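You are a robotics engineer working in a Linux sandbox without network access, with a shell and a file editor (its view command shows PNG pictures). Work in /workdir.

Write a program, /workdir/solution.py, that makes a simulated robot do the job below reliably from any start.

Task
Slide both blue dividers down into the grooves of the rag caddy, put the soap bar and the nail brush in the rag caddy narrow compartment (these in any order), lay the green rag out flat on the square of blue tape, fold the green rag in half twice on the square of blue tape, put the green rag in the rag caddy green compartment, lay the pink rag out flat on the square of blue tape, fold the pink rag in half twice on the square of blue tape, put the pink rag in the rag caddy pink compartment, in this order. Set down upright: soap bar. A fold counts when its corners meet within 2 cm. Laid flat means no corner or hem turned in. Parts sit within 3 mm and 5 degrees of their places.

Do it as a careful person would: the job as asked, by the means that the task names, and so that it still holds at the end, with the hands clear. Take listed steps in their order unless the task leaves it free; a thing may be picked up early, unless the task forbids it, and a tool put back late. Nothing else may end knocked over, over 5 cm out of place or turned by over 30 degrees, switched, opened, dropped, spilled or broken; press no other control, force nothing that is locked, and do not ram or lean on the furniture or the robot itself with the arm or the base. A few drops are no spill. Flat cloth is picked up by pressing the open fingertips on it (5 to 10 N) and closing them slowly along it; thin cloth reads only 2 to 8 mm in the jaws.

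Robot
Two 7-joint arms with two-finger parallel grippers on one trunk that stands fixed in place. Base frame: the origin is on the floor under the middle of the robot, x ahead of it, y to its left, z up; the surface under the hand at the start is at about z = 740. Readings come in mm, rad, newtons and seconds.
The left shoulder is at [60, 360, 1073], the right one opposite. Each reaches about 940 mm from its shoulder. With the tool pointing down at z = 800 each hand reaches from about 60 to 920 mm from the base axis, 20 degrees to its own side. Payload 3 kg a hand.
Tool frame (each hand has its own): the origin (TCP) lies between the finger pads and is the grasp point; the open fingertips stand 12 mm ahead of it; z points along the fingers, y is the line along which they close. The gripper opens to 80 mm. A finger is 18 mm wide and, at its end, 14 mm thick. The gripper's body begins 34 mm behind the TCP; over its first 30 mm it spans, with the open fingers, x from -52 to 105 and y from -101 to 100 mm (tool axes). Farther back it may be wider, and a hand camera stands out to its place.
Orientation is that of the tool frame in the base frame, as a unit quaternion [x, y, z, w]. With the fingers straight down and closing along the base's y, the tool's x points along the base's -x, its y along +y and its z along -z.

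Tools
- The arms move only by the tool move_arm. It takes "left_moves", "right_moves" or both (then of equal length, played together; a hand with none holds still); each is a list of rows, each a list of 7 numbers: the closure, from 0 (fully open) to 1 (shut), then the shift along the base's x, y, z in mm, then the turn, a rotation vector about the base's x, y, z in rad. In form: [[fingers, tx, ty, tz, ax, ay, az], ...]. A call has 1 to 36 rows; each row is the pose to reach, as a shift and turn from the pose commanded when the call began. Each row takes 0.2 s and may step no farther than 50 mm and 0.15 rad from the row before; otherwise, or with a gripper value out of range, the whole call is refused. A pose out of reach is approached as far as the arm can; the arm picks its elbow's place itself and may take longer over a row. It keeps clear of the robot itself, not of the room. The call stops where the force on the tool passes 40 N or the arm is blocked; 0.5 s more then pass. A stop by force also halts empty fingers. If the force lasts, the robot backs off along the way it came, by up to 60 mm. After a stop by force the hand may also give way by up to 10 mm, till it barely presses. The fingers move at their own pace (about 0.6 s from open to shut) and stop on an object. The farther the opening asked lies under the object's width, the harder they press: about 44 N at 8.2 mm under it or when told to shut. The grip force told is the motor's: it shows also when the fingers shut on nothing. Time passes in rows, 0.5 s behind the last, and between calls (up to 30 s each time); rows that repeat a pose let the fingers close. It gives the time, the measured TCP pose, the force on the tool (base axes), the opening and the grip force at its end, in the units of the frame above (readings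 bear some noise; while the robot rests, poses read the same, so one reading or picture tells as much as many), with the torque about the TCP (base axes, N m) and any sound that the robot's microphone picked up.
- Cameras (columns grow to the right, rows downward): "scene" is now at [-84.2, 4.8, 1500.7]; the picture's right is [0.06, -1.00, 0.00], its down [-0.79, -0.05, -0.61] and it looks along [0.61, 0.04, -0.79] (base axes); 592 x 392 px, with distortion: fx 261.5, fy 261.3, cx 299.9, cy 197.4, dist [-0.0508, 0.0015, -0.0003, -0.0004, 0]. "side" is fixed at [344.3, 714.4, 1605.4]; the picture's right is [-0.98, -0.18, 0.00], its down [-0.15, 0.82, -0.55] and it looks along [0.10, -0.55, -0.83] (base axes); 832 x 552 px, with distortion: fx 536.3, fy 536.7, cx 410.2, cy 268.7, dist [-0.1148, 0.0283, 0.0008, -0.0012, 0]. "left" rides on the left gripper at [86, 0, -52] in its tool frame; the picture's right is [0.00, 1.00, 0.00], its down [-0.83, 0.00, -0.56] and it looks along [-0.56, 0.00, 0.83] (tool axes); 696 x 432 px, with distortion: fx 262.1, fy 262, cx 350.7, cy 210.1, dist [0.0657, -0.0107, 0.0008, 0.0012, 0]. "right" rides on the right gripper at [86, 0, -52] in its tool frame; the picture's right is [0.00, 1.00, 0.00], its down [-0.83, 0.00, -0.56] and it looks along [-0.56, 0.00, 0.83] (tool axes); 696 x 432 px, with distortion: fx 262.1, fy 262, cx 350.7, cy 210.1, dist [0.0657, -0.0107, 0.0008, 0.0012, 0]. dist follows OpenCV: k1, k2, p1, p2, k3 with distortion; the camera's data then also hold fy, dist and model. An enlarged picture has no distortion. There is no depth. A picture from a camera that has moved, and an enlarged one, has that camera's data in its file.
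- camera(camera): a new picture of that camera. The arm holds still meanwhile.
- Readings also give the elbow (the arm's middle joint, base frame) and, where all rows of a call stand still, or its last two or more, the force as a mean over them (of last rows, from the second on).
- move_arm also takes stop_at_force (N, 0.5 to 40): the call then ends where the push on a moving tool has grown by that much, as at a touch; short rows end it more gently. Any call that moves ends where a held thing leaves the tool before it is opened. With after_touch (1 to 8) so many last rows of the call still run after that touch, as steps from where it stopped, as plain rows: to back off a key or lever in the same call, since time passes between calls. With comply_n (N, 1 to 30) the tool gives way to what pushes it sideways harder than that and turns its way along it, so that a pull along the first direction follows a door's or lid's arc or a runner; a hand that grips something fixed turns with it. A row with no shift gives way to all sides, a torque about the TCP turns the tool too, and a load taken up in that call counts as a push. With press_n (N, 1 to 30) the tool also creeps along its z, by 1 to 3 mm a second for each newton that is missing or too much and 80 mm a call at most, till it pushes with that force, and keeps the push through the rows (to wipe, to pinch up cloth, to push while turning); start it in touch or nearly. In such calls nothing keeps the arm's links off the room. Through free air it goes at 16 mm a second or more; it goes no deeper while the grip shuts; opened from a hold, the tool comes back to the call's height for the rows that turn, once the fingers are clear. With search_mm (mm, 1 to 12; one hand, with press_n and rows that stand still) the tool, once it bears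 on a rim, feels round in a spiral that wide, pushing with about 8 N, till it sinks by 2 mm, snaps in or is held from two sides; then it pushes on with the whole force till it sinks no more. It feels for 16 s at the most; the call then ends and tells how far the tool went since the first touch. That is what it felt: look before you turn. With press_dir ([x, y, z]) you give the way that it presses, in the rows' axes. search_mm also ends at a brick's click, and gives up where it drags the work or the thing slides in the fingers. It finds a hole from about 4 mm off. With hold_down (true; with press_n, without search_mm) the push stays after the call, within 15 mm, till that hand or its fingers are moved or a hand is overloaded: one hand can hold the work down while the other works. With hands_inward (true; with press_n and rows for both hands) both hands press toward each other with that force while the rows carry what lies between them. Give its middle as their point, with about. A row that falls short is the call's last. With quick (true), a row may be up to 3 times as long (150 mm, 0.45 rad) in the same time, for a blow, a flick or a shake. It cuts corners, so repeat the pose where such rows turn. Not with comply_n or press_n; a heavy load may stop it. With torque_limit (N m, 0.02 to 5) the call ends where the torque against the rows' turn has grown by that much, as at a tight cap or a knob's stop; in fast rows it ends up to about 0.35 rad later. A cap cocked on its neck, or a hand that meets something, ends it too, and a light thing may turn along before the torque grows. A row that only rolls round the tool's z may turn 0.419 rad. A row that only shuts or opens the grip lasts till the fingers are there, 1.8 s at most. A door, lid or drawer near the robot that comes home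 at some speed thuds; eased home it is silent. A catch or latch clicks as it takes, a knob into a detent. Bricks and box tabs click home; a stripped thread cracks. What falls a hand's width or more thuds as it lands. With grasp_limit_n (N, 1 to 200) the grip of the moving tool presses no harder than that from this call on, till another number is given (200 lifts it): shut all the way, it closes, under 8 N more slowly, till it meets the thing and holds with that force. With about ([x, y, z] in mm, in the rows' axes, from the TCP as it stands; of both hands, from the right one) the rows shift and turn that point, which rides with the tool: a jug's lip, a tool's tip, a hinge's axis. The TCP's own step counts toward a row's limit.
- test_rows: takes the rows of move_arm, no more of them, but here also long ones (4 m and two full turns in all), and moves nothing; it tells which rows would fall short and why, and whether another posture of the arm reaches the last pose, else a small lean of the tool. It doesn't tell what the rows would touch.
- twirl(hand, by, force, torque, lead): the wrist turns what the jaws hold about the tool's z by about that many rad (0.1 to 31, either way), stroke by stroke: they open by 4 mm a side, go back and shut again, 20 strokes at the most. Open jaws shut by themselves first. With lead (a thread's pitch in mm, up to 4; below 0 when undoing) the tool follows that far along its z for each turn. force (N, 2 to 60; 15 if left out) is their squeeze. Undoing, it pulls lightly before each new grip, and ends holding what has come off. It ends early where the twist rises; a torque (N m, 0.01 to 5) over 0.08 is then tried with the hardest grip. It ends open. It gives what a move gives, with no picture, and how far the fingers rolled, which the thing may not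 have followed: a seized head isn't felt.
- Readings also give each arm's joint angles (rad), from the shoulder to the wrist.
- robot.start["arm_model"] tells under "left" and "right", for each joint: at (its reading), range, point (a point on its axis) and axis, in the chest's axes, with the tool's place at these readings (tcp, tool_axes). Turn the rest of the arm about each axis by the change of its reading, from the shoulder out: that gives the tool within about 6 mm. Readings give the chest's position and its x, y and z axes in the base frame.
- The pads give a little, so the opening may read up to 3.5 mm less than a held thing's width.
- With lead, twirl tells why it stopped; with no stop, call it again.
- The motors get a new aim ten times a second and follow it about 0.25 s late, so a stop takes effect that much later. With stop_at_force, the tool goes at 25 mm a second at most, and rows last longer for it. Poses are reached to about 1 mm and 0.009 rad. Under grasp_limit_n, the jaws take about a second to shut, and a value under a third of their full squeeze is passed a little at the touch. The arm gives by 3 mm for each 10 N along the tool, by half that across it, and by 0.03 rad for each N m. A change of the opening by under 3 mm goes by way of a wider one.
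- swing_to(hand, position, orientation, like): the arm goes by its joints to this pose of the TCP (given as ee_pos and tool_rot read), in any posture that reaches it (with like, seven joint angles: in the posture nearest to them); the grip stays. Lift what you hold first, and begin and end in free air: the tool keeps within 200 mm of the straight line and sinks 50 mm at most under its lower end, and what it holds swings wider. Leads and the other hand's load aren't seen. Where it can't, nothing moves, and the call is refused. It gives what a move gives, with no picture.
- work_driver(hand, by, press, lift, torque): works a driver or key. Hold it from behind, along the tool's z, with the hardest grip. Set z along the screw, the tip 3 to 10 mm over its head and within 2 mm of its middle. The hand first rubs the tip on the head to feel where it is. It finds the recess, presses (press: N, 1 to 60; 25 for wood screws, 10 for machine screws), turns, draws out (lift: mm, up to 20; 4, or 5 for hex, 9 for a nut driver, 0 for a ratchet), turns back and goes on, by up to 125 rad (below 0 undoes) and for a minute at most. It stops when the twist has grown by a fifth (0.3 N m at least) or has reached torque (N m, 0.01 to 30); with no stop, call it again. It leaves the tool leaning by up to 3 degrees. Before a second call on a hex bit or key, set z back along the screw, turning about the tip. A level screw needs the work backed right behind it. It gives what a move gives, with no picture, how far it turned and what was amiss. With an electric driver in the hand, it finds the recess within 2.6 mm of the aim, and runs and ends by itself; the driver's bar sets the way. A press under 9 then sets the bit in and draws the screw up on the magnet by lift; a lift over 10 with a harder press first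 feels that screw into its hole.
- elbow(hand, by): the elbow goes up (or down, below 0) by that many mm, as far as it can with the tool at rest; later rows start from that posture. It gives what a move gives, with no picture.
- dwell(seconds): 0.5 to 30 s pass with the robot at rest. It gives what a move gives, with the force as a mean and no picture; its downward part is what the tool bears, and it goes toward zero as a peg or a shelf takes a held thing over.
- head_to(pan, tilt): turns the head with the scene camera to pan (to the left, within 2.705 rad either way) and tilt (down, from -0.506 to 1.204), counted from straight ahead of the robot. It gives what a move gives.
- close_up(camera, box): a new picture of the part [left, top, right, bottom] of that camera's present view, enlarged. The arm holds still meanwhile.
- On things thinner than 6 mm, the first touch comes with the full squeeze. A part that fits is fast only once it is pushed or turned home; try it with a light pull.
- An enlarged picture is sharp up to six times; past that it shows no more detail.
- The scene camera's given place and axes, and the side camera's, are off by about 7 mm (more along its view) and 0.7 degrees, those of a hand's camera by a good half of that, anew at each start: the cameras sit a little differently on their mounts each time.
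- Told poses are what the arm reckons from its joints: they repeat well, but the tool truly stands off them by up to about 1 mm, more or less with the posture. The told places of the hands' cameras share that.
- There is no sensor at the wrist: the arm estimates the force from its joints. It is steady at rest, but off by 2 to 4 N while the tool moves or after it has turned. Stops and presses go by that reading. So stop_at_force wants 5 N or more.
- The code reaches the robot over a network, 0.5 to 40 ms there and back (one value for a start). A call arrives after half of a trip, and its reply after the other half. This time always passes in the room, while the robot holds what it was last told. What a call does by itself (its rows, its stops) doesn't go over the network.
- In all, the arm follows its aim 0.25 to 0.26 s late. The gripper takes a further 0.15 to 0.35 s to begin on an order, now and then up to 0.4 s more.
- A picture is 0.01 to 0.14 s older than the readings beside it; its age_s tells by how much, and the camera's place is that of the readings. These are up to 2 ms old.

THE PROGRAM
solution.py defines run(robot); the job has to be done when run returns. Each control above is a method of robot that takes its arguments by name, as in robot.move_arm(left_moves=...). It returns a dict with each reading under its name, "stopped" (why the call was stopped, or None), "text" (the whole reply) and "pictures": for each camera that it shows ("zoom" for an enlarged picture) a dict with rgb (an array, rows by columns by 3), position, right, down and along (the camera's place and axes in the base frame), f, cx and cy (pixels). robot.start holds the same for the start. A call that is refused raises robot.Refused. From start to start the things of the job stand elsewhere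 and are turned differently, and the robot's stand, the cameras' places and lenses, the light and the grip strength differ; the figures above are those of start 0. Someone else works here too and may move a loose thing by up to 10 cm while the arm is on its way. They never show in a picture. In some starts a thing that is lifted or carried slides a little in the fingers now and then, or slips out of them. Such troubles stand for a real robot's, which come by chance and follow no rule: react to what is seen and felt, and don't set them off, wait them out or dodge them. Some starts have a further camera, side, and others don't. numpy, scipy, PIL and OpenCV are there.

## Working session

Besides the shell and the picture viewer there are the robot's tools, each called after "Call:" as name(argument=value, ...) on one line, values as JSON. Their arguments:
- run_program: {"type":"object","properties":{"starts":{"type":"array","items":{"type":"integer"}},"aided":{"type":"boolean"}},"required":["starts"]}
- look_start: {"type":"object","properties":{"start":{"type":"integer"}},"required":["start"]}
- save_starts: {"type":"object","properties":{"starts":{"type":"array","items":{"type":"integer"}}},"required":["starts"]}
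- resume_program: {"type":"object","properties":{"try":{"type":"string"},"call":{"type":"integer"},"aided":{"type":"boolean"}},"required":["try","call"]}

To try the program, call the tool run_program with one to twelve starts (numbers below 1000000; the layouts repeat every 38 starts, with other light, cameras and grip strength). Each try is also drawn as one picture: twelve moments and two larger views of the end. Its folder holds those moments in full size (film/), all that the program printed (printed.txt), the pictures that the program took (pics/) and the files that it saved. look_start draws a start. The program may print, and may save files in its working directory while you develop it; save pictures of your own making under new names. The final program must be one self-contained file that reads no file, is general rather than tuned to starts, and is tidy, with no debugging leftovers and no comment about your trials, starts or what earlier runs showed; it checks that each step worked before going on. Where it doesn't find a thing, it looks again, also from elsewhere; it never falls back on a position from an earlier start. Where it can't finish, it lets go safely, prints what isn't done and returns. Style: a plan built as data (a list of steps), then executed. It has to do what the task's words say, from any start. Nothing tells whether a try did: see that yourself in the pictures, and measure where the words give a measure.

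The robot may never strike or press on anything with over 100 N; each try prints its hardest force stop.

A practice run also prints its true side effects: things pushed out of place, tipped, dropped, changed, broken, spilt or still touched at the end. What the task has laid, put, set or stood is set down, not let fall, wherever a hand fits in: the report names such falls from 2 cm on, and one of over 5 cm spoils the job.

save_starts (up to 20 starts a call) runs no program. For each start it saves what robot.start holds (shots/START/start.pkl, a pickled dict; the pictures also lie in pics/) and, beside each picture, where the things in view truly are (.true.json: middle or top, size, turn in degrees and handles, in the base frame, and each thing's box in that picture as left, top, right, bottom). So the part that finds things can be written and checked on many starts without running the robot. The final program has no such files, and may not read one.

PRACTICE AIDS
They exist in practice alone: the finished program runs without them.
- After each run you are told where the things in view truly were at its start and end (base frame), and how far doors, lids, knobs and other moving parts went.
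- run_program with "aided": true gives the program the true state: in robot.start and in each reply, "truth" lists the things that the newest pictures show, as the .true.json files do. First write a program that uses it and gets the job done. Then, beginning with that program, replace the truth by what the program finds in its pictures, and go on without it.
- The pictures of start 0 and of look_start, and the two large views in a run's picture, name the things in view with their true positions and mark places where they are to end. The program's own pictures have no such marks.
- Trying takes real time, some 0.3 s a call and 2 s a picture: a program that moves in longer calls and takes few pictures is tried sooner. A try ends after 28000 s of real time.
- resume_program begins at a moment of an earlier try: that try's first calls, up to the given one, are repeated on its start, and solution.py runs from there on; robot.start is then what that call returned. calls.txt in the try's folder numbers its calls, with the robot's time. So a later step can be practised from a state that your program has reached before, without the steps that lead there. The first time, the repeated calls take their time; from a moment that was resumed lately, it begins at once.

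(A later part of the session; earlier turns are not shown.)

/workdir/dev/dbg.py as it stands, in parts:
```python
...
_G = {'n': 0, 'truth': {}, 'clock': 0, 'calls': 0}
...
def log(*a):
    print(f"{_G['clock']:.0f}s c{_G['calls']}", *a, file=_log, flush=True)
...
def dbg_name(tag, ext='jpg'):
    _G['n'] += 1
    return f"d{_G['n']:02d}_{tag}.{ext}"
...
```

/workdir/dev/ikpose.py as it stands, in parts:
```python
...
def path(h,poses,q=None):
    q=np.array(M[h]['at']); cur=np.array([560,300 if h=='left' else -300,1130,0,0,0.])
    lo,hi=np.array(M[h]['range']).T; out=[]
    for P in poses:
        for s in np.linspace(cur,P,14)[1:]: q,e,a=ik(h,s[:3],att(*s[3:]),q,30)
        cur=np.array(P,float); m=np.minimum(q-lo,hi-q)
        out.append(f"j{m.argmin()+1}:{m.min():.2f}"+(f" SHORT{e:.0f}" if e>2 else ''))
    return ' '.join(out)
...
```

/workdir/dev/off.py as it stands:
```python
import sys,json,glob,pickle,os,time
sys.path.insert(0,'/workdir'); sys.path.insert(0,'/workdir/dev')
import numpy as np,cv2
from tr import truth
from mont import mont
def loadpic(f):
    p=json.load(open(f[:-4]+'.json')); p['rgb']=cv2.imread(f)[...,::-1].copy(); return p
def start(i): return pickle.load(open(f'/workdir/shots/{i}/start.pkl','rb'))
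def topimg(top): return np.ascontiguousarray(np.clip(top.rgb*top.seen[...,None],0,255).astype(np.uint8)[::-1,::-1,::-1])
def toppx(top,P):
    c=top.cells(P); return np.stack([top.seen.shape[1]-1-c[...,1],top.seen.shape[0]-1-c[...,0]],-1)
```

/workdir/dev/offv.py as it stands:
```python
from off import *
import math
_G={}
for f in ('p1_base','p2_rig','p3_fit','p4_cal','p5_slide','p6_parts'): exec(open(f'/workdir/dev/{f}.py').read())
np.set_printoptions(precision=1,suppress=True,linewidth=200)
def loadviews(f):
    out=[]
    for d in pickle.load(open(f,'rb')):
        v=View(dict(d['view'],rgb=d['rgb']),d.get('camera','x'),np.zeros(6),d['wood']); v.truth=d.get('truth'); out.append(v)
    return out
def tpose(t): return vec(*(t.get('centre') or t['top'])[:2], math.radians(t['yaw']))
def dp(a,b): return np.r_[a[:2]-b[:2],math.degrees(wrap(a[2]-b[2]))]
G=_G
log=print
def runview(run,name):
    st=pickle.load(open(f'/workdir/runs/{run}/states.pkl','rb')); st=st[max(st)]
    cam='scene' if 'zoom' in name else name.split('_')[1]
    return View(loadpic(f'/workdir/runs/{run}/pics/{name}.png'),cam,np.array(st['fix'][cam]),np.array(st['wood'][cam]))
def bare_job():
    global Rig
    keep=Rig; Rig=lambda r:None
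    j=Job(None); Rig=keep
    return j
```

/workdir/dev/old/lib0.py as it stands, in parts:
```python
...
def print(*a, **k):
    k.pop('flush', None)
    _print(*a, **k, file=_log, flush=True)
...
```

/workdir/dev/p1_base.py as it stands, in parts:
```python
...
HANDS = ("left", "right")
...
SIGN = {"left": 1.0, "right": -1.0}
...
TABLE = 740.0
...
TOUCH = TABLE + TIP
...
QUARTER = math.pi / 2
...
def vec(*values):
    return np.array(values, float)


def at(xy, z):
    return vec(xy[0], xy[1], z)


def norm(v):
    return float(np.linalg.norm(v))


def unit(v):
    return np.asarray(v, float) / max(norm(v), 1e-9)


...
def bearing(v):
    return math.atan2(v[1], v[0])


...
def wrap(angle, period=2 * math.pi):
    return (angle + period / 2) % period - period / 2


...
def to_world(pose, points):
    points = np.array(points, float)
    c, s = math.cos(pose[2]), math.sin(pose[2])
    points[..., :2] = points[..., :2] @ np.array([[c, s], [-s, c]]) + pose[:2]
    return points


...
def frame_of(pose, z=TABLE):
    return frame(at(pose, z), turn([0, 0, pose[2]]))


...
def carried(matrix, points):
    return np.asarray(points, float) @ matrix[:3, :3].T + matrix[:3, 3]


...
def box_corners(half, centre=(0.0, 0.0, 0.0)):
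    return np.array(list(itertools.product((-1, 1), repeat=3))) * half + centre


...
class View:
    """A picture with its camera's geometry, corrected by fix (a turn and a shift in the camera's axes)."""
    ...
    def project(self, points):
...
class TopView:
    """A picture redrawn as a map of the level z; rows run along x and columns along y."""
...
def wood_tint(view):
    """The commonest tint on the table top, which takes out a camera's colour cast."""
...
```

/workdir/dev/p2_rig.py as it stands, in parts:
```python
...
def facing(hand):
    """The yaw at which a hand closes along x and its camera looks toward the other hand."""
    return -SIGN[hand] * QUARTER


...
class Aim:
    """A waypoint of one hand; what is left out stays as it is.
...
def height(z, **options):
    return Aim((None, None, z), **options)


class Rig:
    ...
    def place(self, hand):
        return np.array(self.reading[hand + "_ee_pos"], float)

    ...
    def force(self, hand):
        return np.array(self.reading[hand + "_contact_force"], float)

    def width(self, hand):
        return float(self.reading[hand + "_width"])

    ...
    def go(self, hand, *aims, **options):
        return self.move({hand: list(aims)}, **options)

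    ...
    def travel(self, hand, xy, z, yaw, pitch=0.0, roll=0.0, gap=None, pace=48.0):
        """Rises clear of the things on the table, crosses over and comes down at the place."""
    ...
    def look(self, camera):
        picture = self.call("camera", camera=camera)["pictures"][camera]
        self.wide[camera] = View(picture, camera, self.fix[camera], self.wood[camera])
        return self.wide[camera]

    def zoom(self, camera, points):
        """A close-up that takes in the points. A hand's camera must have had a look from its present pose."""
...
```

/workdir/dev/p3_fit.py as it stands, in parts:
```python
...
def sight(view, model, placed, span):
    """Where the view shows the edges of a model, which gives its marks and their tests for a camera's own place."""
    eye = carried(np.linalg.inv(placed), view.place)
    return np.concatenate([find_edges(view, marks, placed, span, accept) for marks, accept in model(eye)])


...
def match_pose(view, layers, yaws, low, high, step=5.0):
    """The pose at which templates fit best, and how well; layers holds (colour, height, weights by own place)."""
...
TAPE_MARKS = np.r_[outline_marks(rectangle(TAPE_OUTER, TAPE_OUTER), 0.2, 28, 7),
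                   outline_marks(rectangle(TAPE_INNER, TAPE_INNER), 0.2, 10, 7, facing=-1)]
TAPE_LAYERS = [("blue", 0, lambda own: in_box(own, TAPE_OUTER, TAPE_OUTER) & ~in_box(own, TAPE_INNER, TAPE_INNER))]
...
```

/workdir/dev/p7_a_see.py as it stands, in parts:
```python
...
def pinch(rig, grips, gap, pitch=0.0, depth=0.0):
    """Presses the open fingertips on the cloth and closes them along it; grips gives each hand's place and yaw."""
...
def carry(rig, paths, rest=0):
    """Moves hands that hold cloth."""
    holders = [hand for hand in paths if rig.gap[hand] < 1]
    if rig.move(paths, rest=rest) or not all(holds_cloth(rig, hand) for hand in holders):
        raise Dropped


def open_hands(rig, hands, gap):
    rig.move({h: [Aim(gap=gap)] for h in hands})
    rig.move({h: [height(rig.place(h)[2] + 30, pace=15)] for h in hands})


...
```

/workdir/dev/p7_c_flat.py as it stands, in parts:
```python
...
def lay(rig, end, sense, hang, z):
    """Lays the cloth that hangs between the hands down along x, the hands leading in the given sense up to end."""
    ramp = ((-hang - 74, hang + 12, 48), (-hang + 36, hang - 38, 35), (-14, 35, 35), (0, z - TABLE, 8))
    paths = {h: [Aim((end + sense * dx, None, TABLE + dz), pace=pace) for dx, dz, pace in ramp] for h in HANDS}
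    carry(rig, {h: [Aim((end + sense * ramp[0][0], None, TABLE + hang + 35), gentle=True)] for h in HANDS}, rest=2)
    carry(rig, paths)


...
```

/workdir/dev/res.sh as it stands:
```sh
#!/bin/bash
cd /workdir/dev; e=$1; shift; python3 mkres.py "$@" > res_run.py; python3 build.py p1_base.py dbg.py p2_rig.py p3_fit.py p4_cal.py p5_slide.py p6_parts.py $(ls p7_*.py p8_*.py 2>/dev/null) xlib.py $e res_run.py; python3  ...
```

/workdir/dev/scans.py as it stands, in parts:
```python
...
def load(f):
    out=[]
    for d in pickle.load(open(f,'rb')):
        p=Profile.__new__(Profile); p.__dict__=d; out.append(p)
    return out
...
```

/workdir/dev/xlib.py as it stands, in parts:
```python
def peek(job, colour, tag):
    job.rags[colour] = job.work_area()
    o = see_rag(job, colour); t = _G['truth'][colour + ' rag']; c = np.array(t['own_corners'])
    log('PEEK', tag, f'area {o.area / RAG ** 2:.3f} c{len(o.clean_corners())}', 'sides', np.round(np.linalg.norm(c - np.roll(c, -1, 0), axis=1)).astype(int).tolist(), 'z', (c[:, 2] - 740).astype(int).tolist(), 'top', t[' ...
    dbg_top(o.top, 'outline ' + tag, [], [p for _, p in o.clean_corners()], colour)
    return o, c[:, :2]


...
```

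View /tmp/m.png

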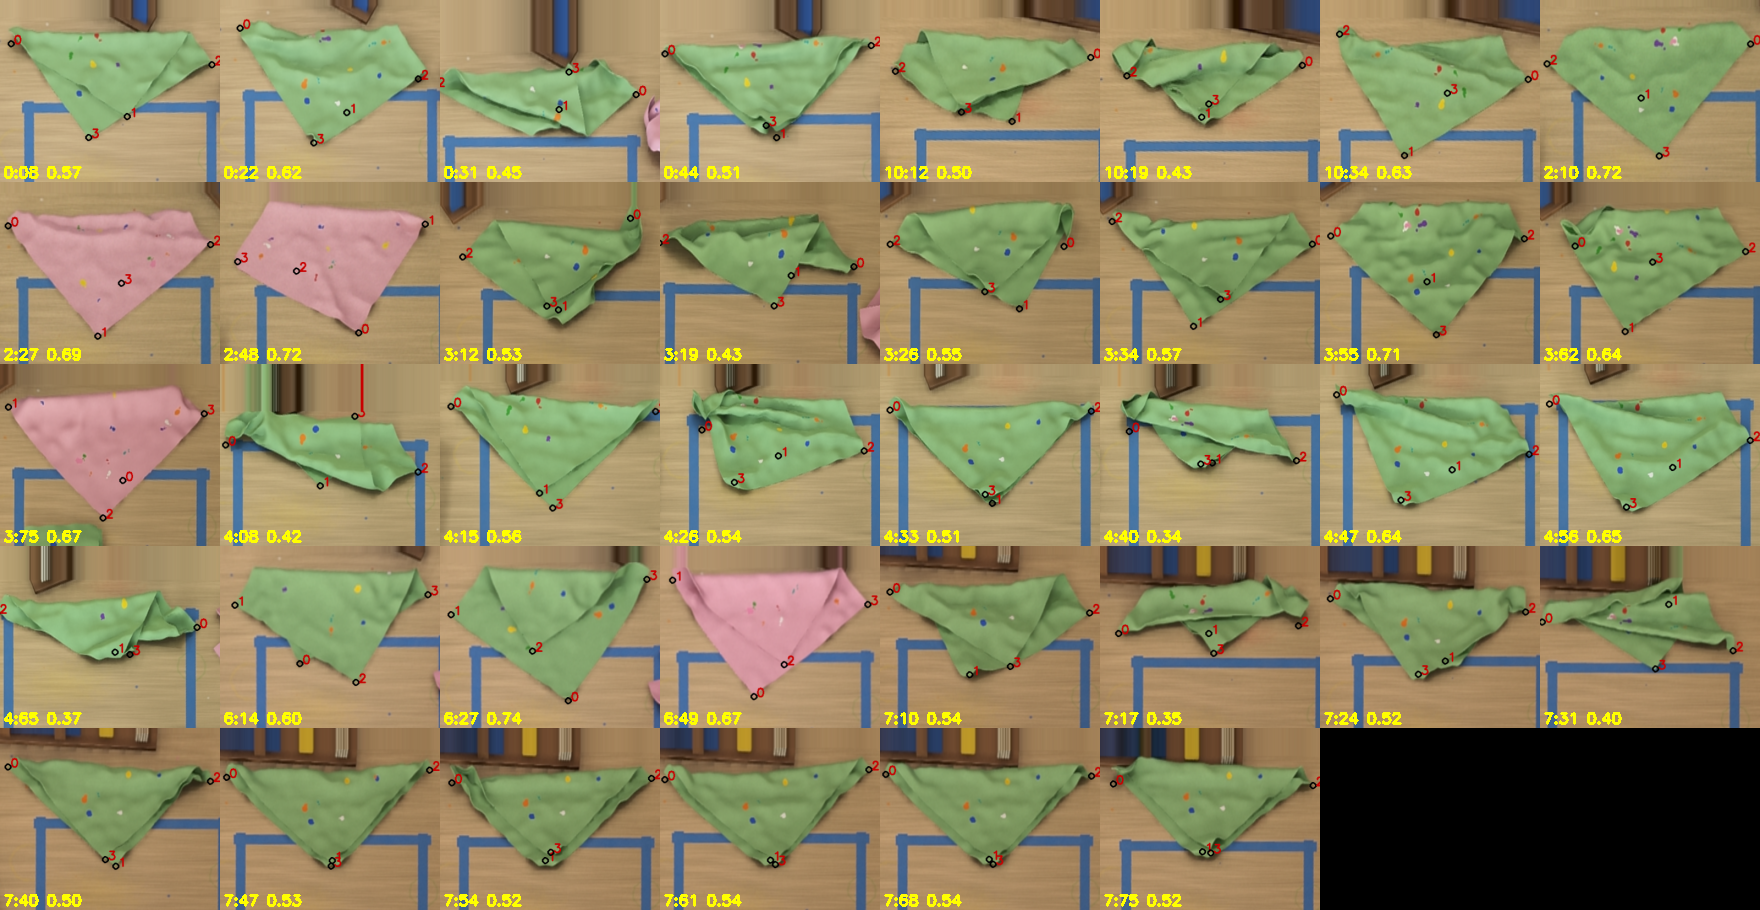

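```bash
cd /workdir/dev; cat > x1.py <<'E'


def corners_now(job, colour):
    job.rig.look('scene')
    return np.array(_G['truth'][colour + ' rag']['own_corners'])


def exp(job, tag):
    rig = job.rig; colour = 'green'
    o, c = peek(job, colour, 'begin')
    c = c[np.argsort([bearing(p - c.mean(0)) for p in c])]   # near right, far right, far left, near left
    ends = {'left': c[3], 'right': c[1]}
    way = unit(ends['left'] - ends['right']); slant = wrap(bearing(way) - QUARTER)
    grips = {h: (ends[h] - SIGN[h] * 38 * way, facing(h) + slant) for h in HANDS}
    pinch(rig, grips, 30)
    half = norm(grips['left'][0] - grips['right'][0]) / 2
    mid = (grips['left'][0] + grips['right'][0]) / 2
    start, goal = np.r_[mid, slant], vec(470, -60, 0)
    carry(rig, {h: [Aim(at(to_world(start + s * (goal - start), vec(0, SIGN[h] * half)), TABLE + dz), facing(h) + (1 - s) * slant, pace=30) for s, dz in ((0, 60), (0, 200), (1, 230))] for h in HANDS}, rest=3)
    lay(rig, 680, 1, 190, TABLE + 24)
    open_hands(rig, HANDS, 36)
    o, c = peek(job, colour, 'triangle')
    for k, (gap, depth, inset, mode) in enumerate(((16, 0, 45, 'bis'), (22, 0, 45, 'bis'), (22, -1.5, 70, 'bis'), (30, -1.5, 45, 'hem'), (22, 0, 45, 'across'), (18, 1.5, 70, 'across'), (30, 0, 70, 'bis'), (40, 0, 70, 'bis'))):
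        t = corners_now(job, colour); near = np.argsort(t[:, 0])[:2]
        apex = t[near][np.argmax(t[near, 0]), :2]
        xy = apex + (inset, 0)
        yaw = {'bis': facing('left'), 'hem': -0.785, 'across': 0.0}[mode]
        rig.travel('left', xy, TOUCH + 18, yaw, gap=gap)
        rig.go('left', height(TOUCH + 3, pace=6), height(TOUCH - depth, pace=1.7), rest=1)
        z, F = rig.place('left')[2], rig.force('left')[2]
        rig.go('left', Aim(gap=0)); w = rig.width('left')
        rig.go('left', height(TOUCH + 60, pace=20), rest=1)
        u = corners_now(job, colour); v = rig.zoom('scene', box_corners(vec(70, 70, 40), at(xy, TABLE + 40))); cv2.imwrite(dbg_name('lift'), v.rgb[..., ::-1].astype(np.uint8))
        log('TRIAL', gap, depth, inset, mode, 'z', z, 'F', F, 'w', w, '->', rig.width('left'), 'corner z before', (t[near, 2] - 740).round(), 'after', (u[near, 2] - 740).round(), 'moved', (u[near, :2] - t[near, :2]).round().tolist())
        rig.go('left', height(TOUCH + 1, pace=15)); rig.go('left', Aim(gap=gap + 2)); rig.go('left', height(TOUCH + 60))
    peek(job, colour, 'end')
E
./res.sh x1.py 036:2:158
```

```text
2050 lines
```

Call:
resume_program(try="036_start2", call=158, aided=true)

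```text
start 2: the program ran to its end; ended at 338 s after 9 calls; force stops 0; side effects: none; picture: runs/039_start2/film.png
truly, at the start (base frame, mm): rag caddy middle [420.0, 228.0, 760.0], turned 179.0 degrees; divider middle [660.0, -221.0, 769.0], turned 40.0 degrees; divider middle [631.0, -188.0, 769.0], turned 40.0 degrees; soap bar middle [747.0, -119.0, 764.0], turned 130.0 degrees; rag caddy narrow compartment top [417.0, 54.0, 746.0], turned 179.0 degrees; nail brush middle [796.0, -77.0, 764.0], turned 130.0 degrees; green rag middle [353.0, -435.0, 758.0], its own corners [[291.0, -530.0, 741.0], [336.0, -447.0, 741.0], [355.0, -308.0, 741.0], [341.0, -489.0, 771.0]], 27% lying open; square of blue tape top [440.0, -140.0, 740.0], turned -90.0 degrees; rag caddy green compartment top [422.0, 337.0, 746.0], turned 179.0 degrees; pink rag middle [575.0, -434.0, 759.0], its own corners [[623.0, -445.0, 741.0], [584.0, -342.0, 750.0], [528.0, -341.0, 741.0], [549.0, -554.0, 741.0]], 34% lying open; rag caddy pink compartment top [419.0, 163.0, 746.0], turned 179.0 degrees; divider board middle [695.0, -163.0, 750.0], turned 40.0 degrees
truly, at the end (base frame, mm): rag caddy middle [459.0, 327.0, 760.0], turned 179.0 degrees; divider middle [799.0, -360.0, 769.0], turned 41.0 degrees; divider middle [771.0, -327.0, 769.0], turned 41.0 degrees; soap bar middle [887.0, -258.0, 764.0], turned 131.0 degrees; rag caddy narrow compartment top [457.0, 154.0, 746.0], turned 179.0 degrees; nail brush middle [935.0, -216.0, 764.0], turned 131.0 degrees; green rag middle [410.0, -14.0, 749.0], its own corners [[443.0, 85.0, 741.0], [413.0, 127.0, 761.0], [280.0, -18.0, 741.0], [476.0, -170.0, 748.0]], 50% lying open; square of blue tape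 top [440.0, -140.0, 740.0], turned -90.0 degrees; rag caddy green compartment top [460.0, 436.0, 746.0], turned 179.0 degrees; pink rag middle [575.0, -434.0, 759.0], its own corners [[623.0, -445.0, 741.0], [584.0, -342.0, 750.0], [528.0, -341.0, 741.0], [549.0, -554.0, 741.0]], 34% lying open; rag caddy pink compartment top [458.0, 263.0, 746.0], turned 179.0 degrees; divider board middle [835.0, -302.0, 750.0], turned 41.0 degrees
CRASH
```

```bash
cd /workdir/runs/039_start2; cat log.txt | cut -c1-220; ls
```

```text
0s c2 PEEK begin area 0.999 c4 sides [267, 265, 264, 265] z [2, 1, 1, 6] top 746.0 open 1.0 [[574, 9], [307, 9], [309, -256], [573, -256]]
321s c4 pressed | l p[333.3 -18.7 754.1] y-45.2 F[-1.1  2.9 10.1] w30.0 | r p[ 547.1 -228.9  754.1] y135.1 F[ 1.6 -0.5  4.1] w30.2
327s c5 pinched | l p[333.7 -18.2 754. ] y-44.9 F[1.6 2.1 9.3] w0.0 | r p[ 547.  -228.5  754.1] y135.0 F[ 1.2 -0.6  3.9] w1.3
329s c7 pressed | l p[333.4 -18.3 754.1] y-45.0 F[0.8 1.9 8.8] w30.0
335s c8 pinched | l p[334.  -18.7 754.1] y-44.7 F[ 0.6 -1.6  9.5] w2.9
338s c9    STOP in row 12 (left hand): the held thing left the tool; the commanded 
338s c9 Traceback (most recent call last):
  File "solution.py", line 2046, in run
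    try: exp(job, tag)
         ~~~^^^^^^^^^^
  File "solution.py", line 2016, in exp
    carry(rig, {h: [Aim(at(to_world(start + s * (goal - start), vec(0, SIGN[h] * half)), TABLE + dz), facing(h) + (1 - s) * slant, pace=30) for s, dz in ((0, 60), (0, 200), (1, 230))] for h in HANDS}, rest=3)
    ~~~~~^^^^^^^^^^^^^^^^^^^^^^^^^^^^^^^^^^^^^^^^^^^^^^^^^^^^^^^^^^^^^^^^^^^^^^^^^^^^^^^^^^^^^^^^^^^^^^^^^^^^^^^^^^^^^^^^^^^^^^^^^^^^^^^^^^^^^^^^^^^^^^^^^^^^^^^^^^^^^^^^^^^^^^^^^^^^^^^^^^^^^^^^^^^^^^^^^^^^^^^
  File "solution.py", line 1535, in carry
    raise Dropped
<run_path>.Dropped

338s c9 done
calls.txt
d01_outline.jpg
film
film.png
log.txt
pics
printed.txt
solution.py
states.pkl
```

```bash
cd /workdir/runs/039_start2; tail -12 calls.txt; grep -h "pinched" ../036_start*/log.txt | grep -o "w[0-9.]*" | tr -d w | python3 -c "
import sys,numpy as np
w=np.array([float(x) for x in sys.stdin]); print(len(w)); print(np.histogram(w,[-1,0.5,0.9,1.5,2,2.5,3,3.5,4,5,6,7,8,9,12,100]))"; cd ../036_start2; grep -n "pressed\|pinched" log.txt | sed -n 1,14p | cut -c1-150; sed -n 128,134p calls.txt
```

```text
156 308.7 s move_arm
157 313.4 s move_arm
158 313.4 s close_up
159 313.5 s camera
160 313.5 s close_up
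161 319.7 s move_arm
162 321.0 s move_arm
163 326.6 s move_arm
164 328.1 s move_arm
165 329.2 s move_arm
166 334.7 s move_arm
167 337.6 s move_arm
186
(array([34,  1,  1,  2, 11, 72, 24, 11, 16,  1,  0,  3,  0,  6,  4]), array([ -1. ,   0.5,   0.9,   1.5,   2. ,   2.5,   3. ,   3.5,   4. ,
         5. ,   6. ,   7. ,   8. ,   9. ,  12. , 100. ]))
21:80s c47 pressed | l p[ 343.5 -331.4  754.3] y-107.7 F[-0.1 -0.2  3.4] w50.0
22:86s c48 pinched | l p[ 343.4 -331.4  754.5] y-107.4 F[-0.7 -3.2  4.6] w4.2
33:123s c66 pressed | l p[453.4   2.8 755.7] y-65.1 F[-0.2  0.3  8.6] w50.2
34:129s c67 pinched | l p[454.1   2.8 755.9] y-65.1 F[ 0.2 -1.2  8.1] w4.9
42:236s c126 pressed | l p[673.5  52.2 754.2] y-129.8 F[ 0.9 -1.5  3.9] w30.6 | r p[ 527.6 -122.8  754.2] y50.6 F[ 0.5 -2.4  5.6] w29.6
43:241s c127 pinched | l p[673.6  52.2 754.2] y-129.7 F[ 0.7 -0.8  3.8] w2.9 | r p[ 527.8 -122.7  754.3] y50.3 F[ 1.4 -1.8  5.8] w2.7
47:266s c137 pressed | l p[553.3 -22.5 754.4] y-179.1 F[-0.5 -1.2  4.3] w29.6 | r p[326.2 -23.6 753.9] y0.7 F[ 1.4 -5.6  9.7] w30.0
48:271s c138 pinched | l p[553.6 -22.3 754.5] y-179.2 F[0.9 0.2 5. ] w2.7 | r p[326.9 -23.8 754.1] y0.9 F[ 0.4 -1.4  5.9] w2.9
64:322s c163 pressed | l p[441.   -9.9 754. ] y-89.2 F[-0.6  2.2  9.4] w30.0 | r p[ 442.6 -236.2  754.1] y91.0 F[3.3 0.1 3.5] w30.0
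65:327s c164 pinched | l p[440.8  -9.7 754. ] y-89.2 F[ 1.8 -0.4  8. ] w2.9 | r p[ 443.1 -235.7  754. ] y90.8 F[ 0.7 -0.9  7.5] w2.9
68:352s c172 pressed | l p[ 399.1 -128.2  756.9] y0.5 F[-0.8  2.8 10.1] w55.9 | r p[ 487.4 -125.8  757.1] y180.7 F[-3.1 -2.3 13.1] w55.9
69:354s c173 pinched | l p[ 399.1 -128.5  756.9] y0.4 F[ 1.5 -0.4 10.3] w3.6 | r p[ 487.6 -125.1  757.2] y180.9 F[ 0.8 -1.1 10.5] w4.4
73:384s c187 pack pinched | l p[472.2   5.  756.1] y-0.2 F[0.5 2.1 9.6] w2.1
78:409s c196 pressed | r p[ 527.6 -364.2  754. ] y95.5 F[ 2.2 -0.7  6.2] w50.2
128 245.1 s move_arm
129 245.1 s close_up
130 246.8 s move_arm
131 250.8 s move_arm
132 251.9 s move_arm
133 252.8 s move_arm
134 256.8 s move_arm
```

```bash
cd /workdir/dev; python3 - <<'E'
s=open('x1.py').read()
s=s.replace("grips = {h: (ends[h] - SIGN[h] * 38 * way, facing(h) + slant) for h in HANDS}\n    pinch(rig, grips, 30)","grips = {h: (ends[h] - SIGN[h] * 36 * way, facing(h)) for h in HANDS}\n    pinch(rig, grips, 36)")
s=s.replace("facing(h) + (1 - s) * slant, pace=30)","facing(h) - s * slant, pace=30)")
open('x1.py','w').write(s)
E
./res.sh x1.py 036:2:158
```

```text
2050 lines
```

Call:
resume_program(try="036_start2", call=158, aided=true)

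```text
start 2: the program ran to its end; ended at 449 s after 94 calls; force stops 0; side effects: none; picture: runs/040_start2/film.png
truly, at the start (base frame, mm): rag caddy middle [420.0, 228.0, 760.0], turned 179.0 degrees; divider middle [660.0, -221.0, 769.0], turned 40.0 degrees; divider middle [631.0, -188.0, 769.0], turned 40.0 degrees; soap bar middle [747.0, -119.0, 764.0], turned 130.0 degrees; rag caddy narrow compartment top [417.0, 54.0, 746.0], turned 179.0 degrees; nail brush middle [796.0, -77.0, 764.0], turned 130.0 degrees; green rag middle [353.0, -435.0, 758.0], its own corners [[291.0, -530.0, 741.0], [336.0, -447.0, 741.0], [355.0, -308.0, 741.0], [341.0, -489.0, 771.0]], 27% lying open; square of blue tape top [440.0, -140.0, 740.0], turned -90.0 degrees; rag caddy green compartment top [422.0, 337.0, 746.0], turned 179.0 degrees; pink rag middle [575.0, -434.0, 759.0], its own corners [[623.0, -445.0, 741.0], [584.0, -342.0, 750.0], [528.0, -341.0, 741.0], [549.0, -554.0, 741.0]], 34% lying open; rag caddy pink compartment top [419.0, 163.0, 746.0], turned 179.0 degrees; divider board middle [695.0, -163.0, 750.0], turned 40.0 degrees
truly, at the end (base frame, mm): rag caddy middle [459.0, 327.0, 760.0], turned 179.0 degrees; divider middle [799.0, -360.0, 769.0], turned 41.0 degrees; divider middle [771.0, -327.0, 769.0], turned 41.0 degrees; soap bar middle [887.0, -258.0, 764.0], turned 131.0 degrees; rag caddy narrow compartment top [457.0, 154.0, 746.0], turned 179.0 degrees; nail brush middle [935.0, -216.0, 764.0], turned 131.0 degrees; green rag middle [633.0, -86.0, 748.0], its own corners [[552.0, -95.0, 741.0], [628.0, 79.0, 741.0], [549.0, -163.0, 742.0], [619.0, -199.0, 751.0]], 44% lying open; square of blue tape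 top [440.0, -140.0, 740.0], turned -90.0 degrees; rag caddy green compartment top [460.0, 436.0, 746.0], turned 179.0 degrees; pink rag middle [575.0, -434.0, 759.0], its own corners [[623.0, -445.0, 741.0], [584.0, -342.0, 750.0], [528.0, -341.0, 741.0], [549.0, -554.0, 741.0]], 34% lying open; rag caddy pink compartment top [458.0, 263.0, 746.0], turned 179.0 degrees
```

```bash
cd /workdir/runs/040_start2; cat log.txt | cut -c1-220; cd /workdir/dev; python3 - <<'E'
import glob,cv2,numpy as np
fs=sorted(glob.glob('/workdir/runs/040_start2/d*.jpg'))[1:]
ims=[cv2.resize(cv2.imread(f),(330,250)) for f in fs]
while len(ims)%5: ims.append(ims[0]*0)
cv2.imwrite('/tmp/m.png',np.vstack([np.hstack(ims[i:i+5]) for i in range(0,len(ims),5)]))
E
```

```text
0s c2 PEEK begin area 0.999 c4 sides [267, 265, 264, 265] z [2, 1, 1, 6] top 746.0 open 1.0 [[574, 9], [307, 9], [309, -256], [573, -256]]
321s c4 pressed | l p[333.6 -16.9 754.1] y-89.7 F[-0.5  0.3  4.1] w35.7 | r p[ 548.8 -230.4  753.9] y89.8 F[ 1.4 -0.3  3.2] w35.5
326s c5 pinched | l p[333.7 -17.1 754.1] y-89.7 F[2.1 0.5 5.1] w2.7 | r p[ 548.1 -229.9  754. ] y90.2 F[-0.8  0.1  4.3] w2.3
342s c12 PEEK triangle area 0.644 c3 sides [217, 264, 259, 214] z [1, 1, 2, 10] top 760.0 open 0.61 [[574, -66], [685, 121], [503, -70], [699, -239]]
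351s c19 TRIAL 16 0 45 bis z 754.9 F 3.7 w 0.0 -> 0.0 corner z before [2. 1.] after [1. 1.] moved [[5.0, -2.0], [5.0, 0.0]]
359s c29 TRIAL 22 0 45 bis z 755.0 F 2.7 w 0.0 -> 0.0 corner z before [2. 1.] after [1. 1.] moved [[7.0, -2.0], [7.0, -1.0]]
368s c39 TRIAL 22 -1.5 70 bis z 754.9 F 3.1 w 0.0 -> 0.0 corner z before [2. 1.] after [1. 1.] moved [[5.0, -1.0], [7.0, -1.0]]
383s c49 TRIAL 30 -1.5 45 hem z 755.1 F 5.5 w 2.5 -> 2.5 corner z before [2. 1.] after [1. 1.] moved [[31.0, 29.0], [3.0, -1.0]]
399s c59 TRIAL 22 0 45 across z 755.0 F 8.9 w 1.9 -> 1.9 corner z before [3. 1.] after [17.  1.] moved [[2.0, -36.0], [-1.0, -3.0]]
412s c67    STOP in row 4 (left hand): the held thing left the tool; the commanded p
412s c69 TRIAL 18 1.5 70 across z 755.1 F 10.4 w 8.0 -> 0.0 corner z before [2. 1.] after [1. 1.] moved [[-4.0, -8.0], [-2.0, 0.0]]
428s c79 TRIAL 30 0 70 bis z 755.3 F 5.0 w 2.7 -> 2.5 corner z before [2. 1.] after [1. 1.] moved [[40.0, -69.0], [5.0, -2.0]]
442s c89 TRIAL 40 0 70 bis z 755.5 F 7.0 w 3.2 -> 3.0 corner z before [2. 1.] after [1. 1.] moved [[51.0, -8.0], [2.0, -3.0]]
449s c94 PEEK end area 0.480 c2 sides [190, 255, 79, 124] z [1, 1, 2, 11] top 777.0 open 0.44 [[552, -95], [628, 79], [549, -163], [619, -199]]
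449s c94 done
```

View /tmp/m.png

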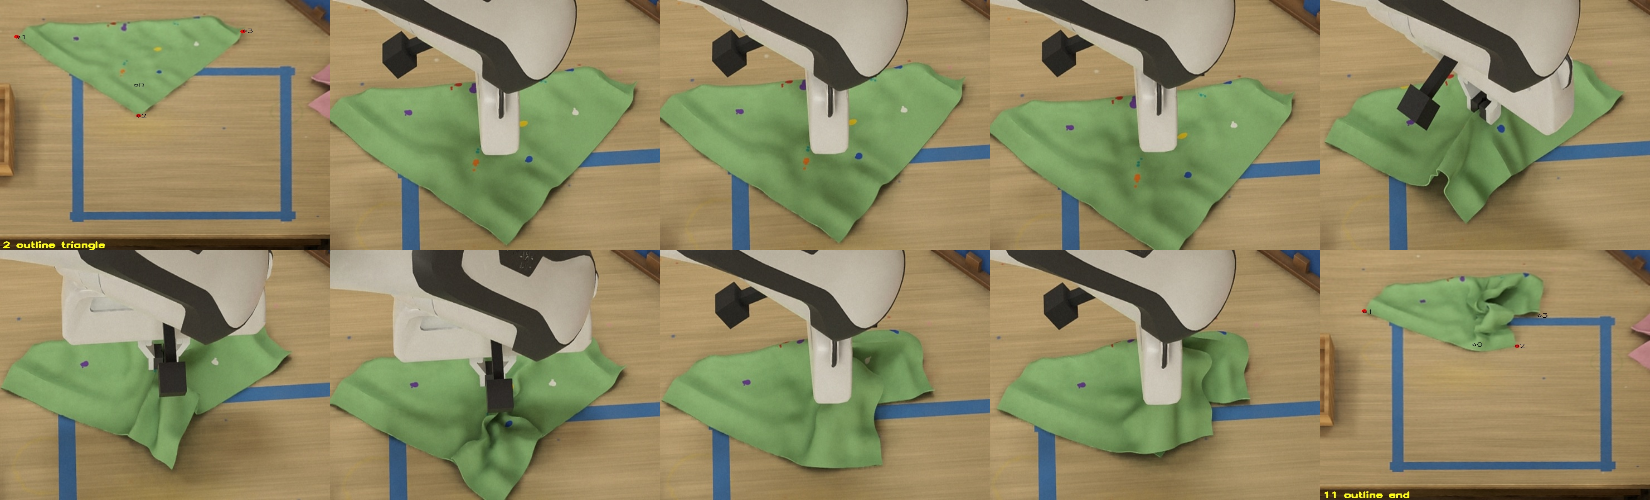

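```bash
cd /workdir
grep -h "FOLD2\|   pack \|   strip\|FOLD1" runs/036_start*/log.txt | cut -c1-200; grep -h "FOLD2" -B4 runs/036_start*/log.txt | grep pinched | cut -c1-170;  grep -h calib runs/036_start*/log.txt | cut -c1-290
```

```text
341s c170 FOLD1 miss [ 5. -1.  8.] [ 6. -0.  2.] corners [[-10, -131, 1], [-5, -132, 9], [-7, 133, 6], [-1, 132, 8]] top 759.0
341s c170    strip slant 0.007 x [-127.8    0.1] y 263.0 area 0.489
376s c182 FOLD2 green spread 14.2 [[-9, 12, 1], [-16, 7, 1], [-12, 3, 2], [-8, 3, 12]] top 761.0 open 0.26
376s c182    pack 79.8 136.5 area 0.144
668s c363 FOLD1 miss [ 6.   5.1 11. ] [4. 0. 3.] corners [[-11, -133, 1], [-5, -128, 12], [-12, 134, 1], [-8, 134, 4]] top 760.0
668s c363    strip slant -0.009 x [-129.7    0.1] y 263.2 area 0.489
704s c375 FOLD2 green spread 30.3 [[-27, 5, 1], [-29, -3, 4], [-40, -4, 5], [-14, 10, 12]] top 762.0 open 0.27
704s c375    pack 89.6 142.1 area 0.156
1169s c632 FOLD1 miss [7. 4. 0.] [ 4. -1.  1.] corners [[-10, -133, 1], [-3, -129, 1], [-8, 135, 1], [-4, 134, 2]] top 759.0
1169s c632    strip slant 0.001 x [-127.2   -0.2] y 263.0 area 0.484
1206s c644 FOLD2 green spread 14.2 [[1, 12, 1], [-3, 7, 1], [-7, 5, 2], [-8, 1, 2]] top 769.0 open 0.26
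1206s c644    pack 78.4 140.0 area 0.15
566s c342 FOLD1 miss [5.  3.1 0. ] [7.  1.1 0. ] corners [[-9, -135, 1], [-4, -132, 1], [-11, 133, 1], [-4, 134, 1]] top 753.0
566s c342    strip slant -0.011 x [-129.2   -0.1] y 263.0 area 0.492
600s c354 FOLD2 green spread 34.7 [[-22, -3, 1], [-8, 18, 2], [-6, 11, 2], [2, 22, 3]] top 758.0 open 0.27
600s c354    pack 68.6 146.4 area 0.13
1073s c596 FOLD1 miss [7.  0.9 5. ] [7.  1.9 1. ] corners [[-11, -134, 1], [-4, -133, 6], [-10, 133, 2], [-3, 135, 3]] top 754.0
1073s c596    strip slant 0.011 x [-129.3   -0.1] y 263.7 area 0.495
1112s c608 FOLD2 pink spread 12.1 [[-5, 12, 1], [-7, 5, 3], [-15, 6, 4], [-4, 2, 7]] top 766.0 open 0.27
1112s c608    pack 69.3 138.6 area 0.128
354s c173 pinched | l p[ 399.1 -128.5  756.9] y0.4 F[ 1.5 -0.4 10.3] w3.6 | r p[ 487.6 -125.1  757.2] y180.9 F[ 0.8 -1.1 10.5] w4.4
682s c366 pinched | l p[400.8 -78.6 756.9] y-0.5 F[ 4.2 -2.4  8.3] w4.2 | r p[489.  -77.  757.6] y179.6 F[-1.2 -3.1 10.7] w10.1
1184s c635 pinched | l p[398.5 -79.1 757. ] y0.0 F[ 2.  -1.4  8.5] w4.6 | r p[487.  -76.8 757.3] y180.1 F[ 0.4 -4.1  9.8] w7.8
576s c345 pinched | l p[401.  -77.4 756.4] y-0.5 F[ 0.5 -0.6  8.4] w3.7 | r p[489.7 -75.7 756.9] y179.9 F[-4.8  5.  11.9] w9.2
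1089s c599 pinched | l p[401.4 -77.3 756.6] y0.5 F[ 3.  -0.2  7.9] w4.0 | r p[489.7 -74.4 756.6] y180.7 F[-5.   3.9 12.9] w4.4
12s c11 calib [439.6 -39.6] 0.18 n [228, 236, 298, 267, 270, 196, 306] med 0.171 ('left', [0.26, -0.52, 0.28], [3.1, 3.8, 6.0]) ('right', [0.09, -0.01, 0.15], [0.9, -3.1, 2.6]) ('scene', [-0.12, -0.23, -0.17], [-1.6, 2.3, -4.2])
12s c11 calib [389.8 -39. ] 0.07 n [128, 145, 247, 263, 238, 271, 253] med 0.266 ('left', [0.35, -0.17, -0.3], [-2.9, 2.2, -2.9]) ('right', [0.12, -0.03, 0.0], [3.0, -1.0, -3.2]) ('scene', [-0.07, 0.23, -0.22], [-5.8, -7.7, -2.7])
12s c11 calib [ 439.9 -139.2] 0.18 n [222, 223, 246, 273, 214, 264, 280] med 0.161 ('left', [0.27, -0.06, 0.31], [-0.1, -0.2, 2.3]) ('right', [0.3, -0.1, 0.18], [-3.5, -1.3, -2.6]) ('scene', [-0.25, 0.3, 1.23], [10.9, -7.3, 7.7])
13s c11 calib [440.3 -90.4] -0.26 n [218, 188, 253, 249, 195, 208, 268] med 0.16 ('left', [-0.0, 0.51, -0.37], [-0.2, -0.3, -3.2]) ('right', [0.6, 0.22, -0.49], [2.2, -0.9, 1.3]) ('scene', [0.13, -0.65, -0.03], [-5.9, -1.3, 2.0])
14s c11 calib [540.4 -89.6] 0.08 n [231, 243, 277, 274, 249, 215, 239] med 0.127 ('left', [-0.15, 0.13, 0.39], [-2.5, -3.5, -4.3]) ('right', [0.05, -0.34, -0.04], [3.2, 4.3, 2.9]) ('scene', [0.62, 0.37, -0.36], [-2.7, 1.1, 1.7])
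13s c11 calib [440.9 -89.5] 0.1 n [222, 228, 281, 282, 260, 240, 290] med 0.277 ('left', [-0.16, -0.08, -0.34], [-3.5, 1.8, 10.3]) ('right', [-0.1, -0.47, 0.19], [-3.3, 1.0, -3.1]) ('scene', [-0.12, -0.61, 0.13], [1.8, 0.9, 4.5])
13s c11 calib [439.8 -88.9] -0.22 n [248, 257, 300, 315, 269, 304, 313] med 0.157 ('left', [0.13, 0.56, 0.18], [1.6, 1.4, 4.5]) ('right', [0.17, 0.09, -0.14], [4.4, 1.3, 0.9]) ('scene', [0.36, -0.37, -0.08], [-5.5, -5.3, -6.9])
12s c11 calib [ 486.3 -136.2] -2.59 n [162, 293, 170, 129, 164, 10, 292] med 0.205 ('left', [-0.58, 1.4, -2.41], [7.6, -3.2, -3.8]) ('right', [0.64, 1.46, -2.29], [12.7, -6.8, -0.1]) ('scene', [-0.32, -1.9, -2.94], [-27.3, -6.8, -6.1])
```

```bash
cd /workdir/dev; cat > t_pack.py <<'E'
from offv import *
import re,glob
for f in ('p7_a_see',): exec(open(f'/workdir/dev/{f}.py').read())
ims=[]
for st,call,col in ((2,182,'green'),(3,375,'green'),(3,644,'green'),(6,354,'green'),(6,608,'pink')):
    run=f'036_start{st}'
    pics=sorted(glob.glob(f'/workdir/runs/{run}/pics/*.png'))
    calls=[l.split() for l in open(f'/workdir/runs/{run}/calls.txt')]
    # the pack pickle that follows
    packs=sorted(glob.glob(f'/workdir/runs/{run}/d*_pack.pkl'),key=lambda f:int(re.search(r'/d(\d+)_',f)[1]))
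    k={182:0,375:0,644:1,354:0,608:1}[call]; t=pickle.load(open(packs[k],'rb'))['truth']; c=np.array(t['own_corners']); m=np.array(t['centre'] if 'centre' in t else t['top'])[:2]
    best=None
    for p in pics:
        if 'zoom' not in p: continue
        j=p[:-4]+'.json'; d=json.load(open(j))
        tj=p[:-4]+'.true.json'
        if os.path.exists(tj):
            T=json.load(open(tj)); T=T if isinstance(T,list) else T.get('things',T)
            for x in T:
                if x['name']==col+' rag' and np.abs(np.array(x['own_corners'])-c).max()<2.5: best=best or p
    print(st,call,best, len(pics))
E
python3 t_pack.py; ls /workdir/runs/036_start2/pics | sed -n 1,400p | grep -v json | tr '\n' ' ' | cut -c1-1500; cat /workdir/runs/036_start2/pics/012_zoom.json | head -c 600
```

```text
2 182 None 156
3 375 None 324
3 644 None 324
6 354 None 221
6 608 None 221
000_left.png 000_right.png 000_scene.png 000_side.png 002_left.png 003_right.png 005_left.png 006_right.png 009_left.png 010_right.png 012_zoom.png 014_zoom.png 015_zoom.png 016_zoom.png 017_zoom.png 018_zoom.png 019_zoom.png 021_zoom.png 022_zoom.png 023_zoom.png 024_zoom.png 025_zoom.png 028_left.png 039_left.png 043_right.png 054_right.png 056_zoom.png 066_right.png 078_zoom.png 079_zoom.png 080_zoom.png 081_zoom.png 091_right.png 093_right.png 095_right.png 098_right.png 100_right.png 102_right.png 105_right.png 107_right.png 111_right.png 113_right.png 120_left.png 123_left.png 125_left.png 127_left.png 129_left.png 132_left.png 134_left.png 138_left.png 141_left.png 143_left.png 146_zoom.png 153_zoom.png 159_zoom.png 166_zoom.png 172_zoom.png 179_zoom.png 185_zoom.png 192_zoom.png 194_left.png 195_right.png 206_zoom.png 217_zoom.png 219_left.png 221_left.png 230_left.png 233_zoom.png 241_left.png 243_left.png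 245_left.png 247_left.png 249_left.png 251_left.png 253_left.png 255_left.png 259_left.png 261_left.png 267_right.png 269_right.png 271_right.png 274_right.png 276_right.png 278_right.png 280_right.png 283_right.png 286_right.png 288_right.png 291_zoom.png 297_zoom.png 303_zoom.png 309_zoom.png 322_zoom.png 323_zoom.png 324_zoom.png 325_zoom.png 330_zoom.png 337_zoom.png 342_zoom.png 348_zoom.png 354_zoom.png 360_zoom.png 366_zoom.png 373_zoom.png 378_zoom.png 385_zoom.png 390_zoom.png 397_zoom.png 408_zoom.png 409_zoom.png 410_zoom.png 411_zoom.png 419_left.png 42
{"position": [-83.7, -7.8, 1501.7], "right": [-0.0957, -0.9954, -0.0001], "down": [-0.779, 0.0749, -0.6226], "along": [0.6197, -0.0595, -0.7826], "f": 892.4, "cx": 198.1, "cy": 113.3, "age_s": 0.042}
```

```bash
cd /workdir/dev; cat > t_pack.py <<'E'
from offv import *
import re,glob
for f in ('p7_a_see',): exec(open(f'/workdir/dev/{f}.py').read())
ims=[]
for st in (2,3,6):
    run=f'036_start{st}'
    pics=sorted(glob.glob(f'/workdir/runs/{run}/pics/*.png'),key=lambda f:int(f.split('/')[-1].split('_')[0]))
    code=''.join(p.split('_')[-1][0] for p in pics)
    packs=sorted(glob.glob(f'/workdir/runs/{run}/d*_pack.pkl'),key=lambda f:int(re.search(r'/d(\d+)_',f)[1]))
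    for m,pk in zip(re.finditer('zlrzzl',code),packs):
        t=pickle.load(open(pk,'rb'))['truth']; c=np.array(t['own_corners'])
        row=[]
        for k in (3,4):
            v=runview(run,pics[m.start()+k].split('/')[-1][:-4])
            cen=c[:,:2].mean(0)+(-60,60 if k==4 else -20); hw=vec(110,110 if k==4 else 170)
            top=TopView(v,cen-hw,cen+hw,TABLE+6,0.7); im=topimg(top)
            if k==4:
                for p in c: cv2.circle(im,tuple(toppx(top,p).astype(int).tolist()),3,(0,0,255),1)
            row.append(im)
        ims.append(row[1])
cv2.imwrite('/tmp/m.png',np.hstack(ims))
E
python3 t_pack.py
```

```text
(no output)
```

View /tmp/m.png

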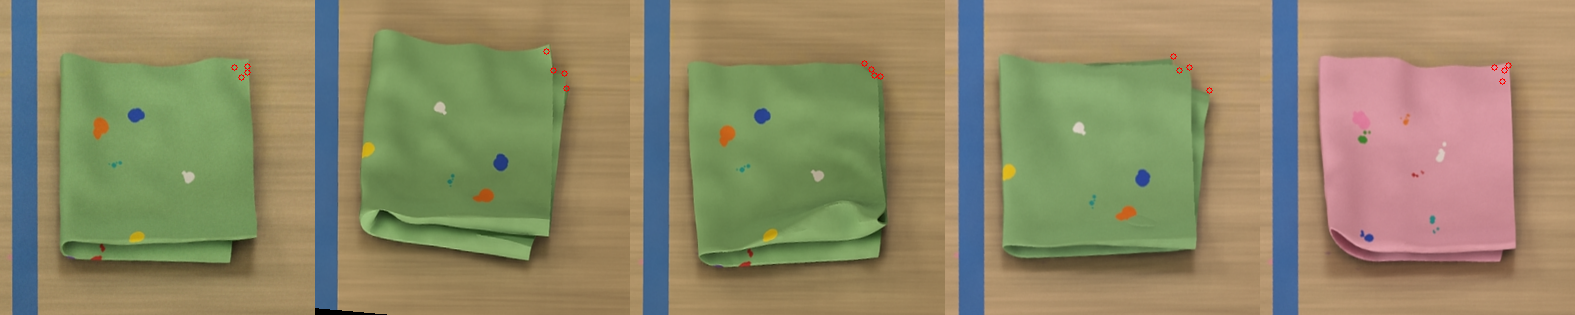

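```bash
cd /workdir/dev; cat > t_cal.py <<'E'
from offv import *
import glob,types
def case(run):
    pics=sorted(glob.glob(f'/workdir/runs/{run}/pics/*.png'),key=lambda f:int(f.split('/')[-1].split('_')[0]))
    wood={}; wide={}
    for c in ('left','right','scene'):
        wide[c]=View(loadpic(f'/workdir/runs/{run}/pics/000_{c}.png'),c,np.zeros(6)); wood[c]=wide[c].wood=wood_tint(wide[c])
    ps=[p for p in pics if '/000_' not in p][:7]
    views=[]
    for p in ps:
        c=p.split('_')[-1][:-4]; c='scene' if c=='zoom' else c
        views.append(View(loadpic(p),c,np.zeros(6),wood[c]))
    score,rough=match_pose(wide['scene'],TAPE_LAYERS,np.radians(np.arange(-44,46,2)),vec(100,-600),vec(1000,600),4.0)
    return views,rough,score
if __name__=='__main__':
    views,rough,score=case('036_start9'); print(rough[:2],math.degrees(rough[2]),score)
    ims=[]
    for v in views:
        im=np.ascontiguousarray(v.rgb[...,::-1].astype(np.uint8))
        for p in v.project(carried(frame_of(rough),TAPE_MARKS[:,0])): cv2.circle(im,tuple(np.clip(p,-999,999).astype(int).tolist()),1,(0,255,255),-1)
        for s in sight(v,tape_model,frame_of(rough),14): cv2.circle(im,tuple(s[3:5].astype(int).tolist()),2,(0,0,255),-1)
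        ims.append(cv2.resize(im,(440,273)))
    ims.append(ims[0]*0)
    cv2.imwrite('/tmp/m.png',np.vstack([np.hstack(ims[:4]),np.hstack(ims[4:])]))
E
python3 t_cal.py
```

```text
[ 476. -128.] 0.0 0.740963876247406
```

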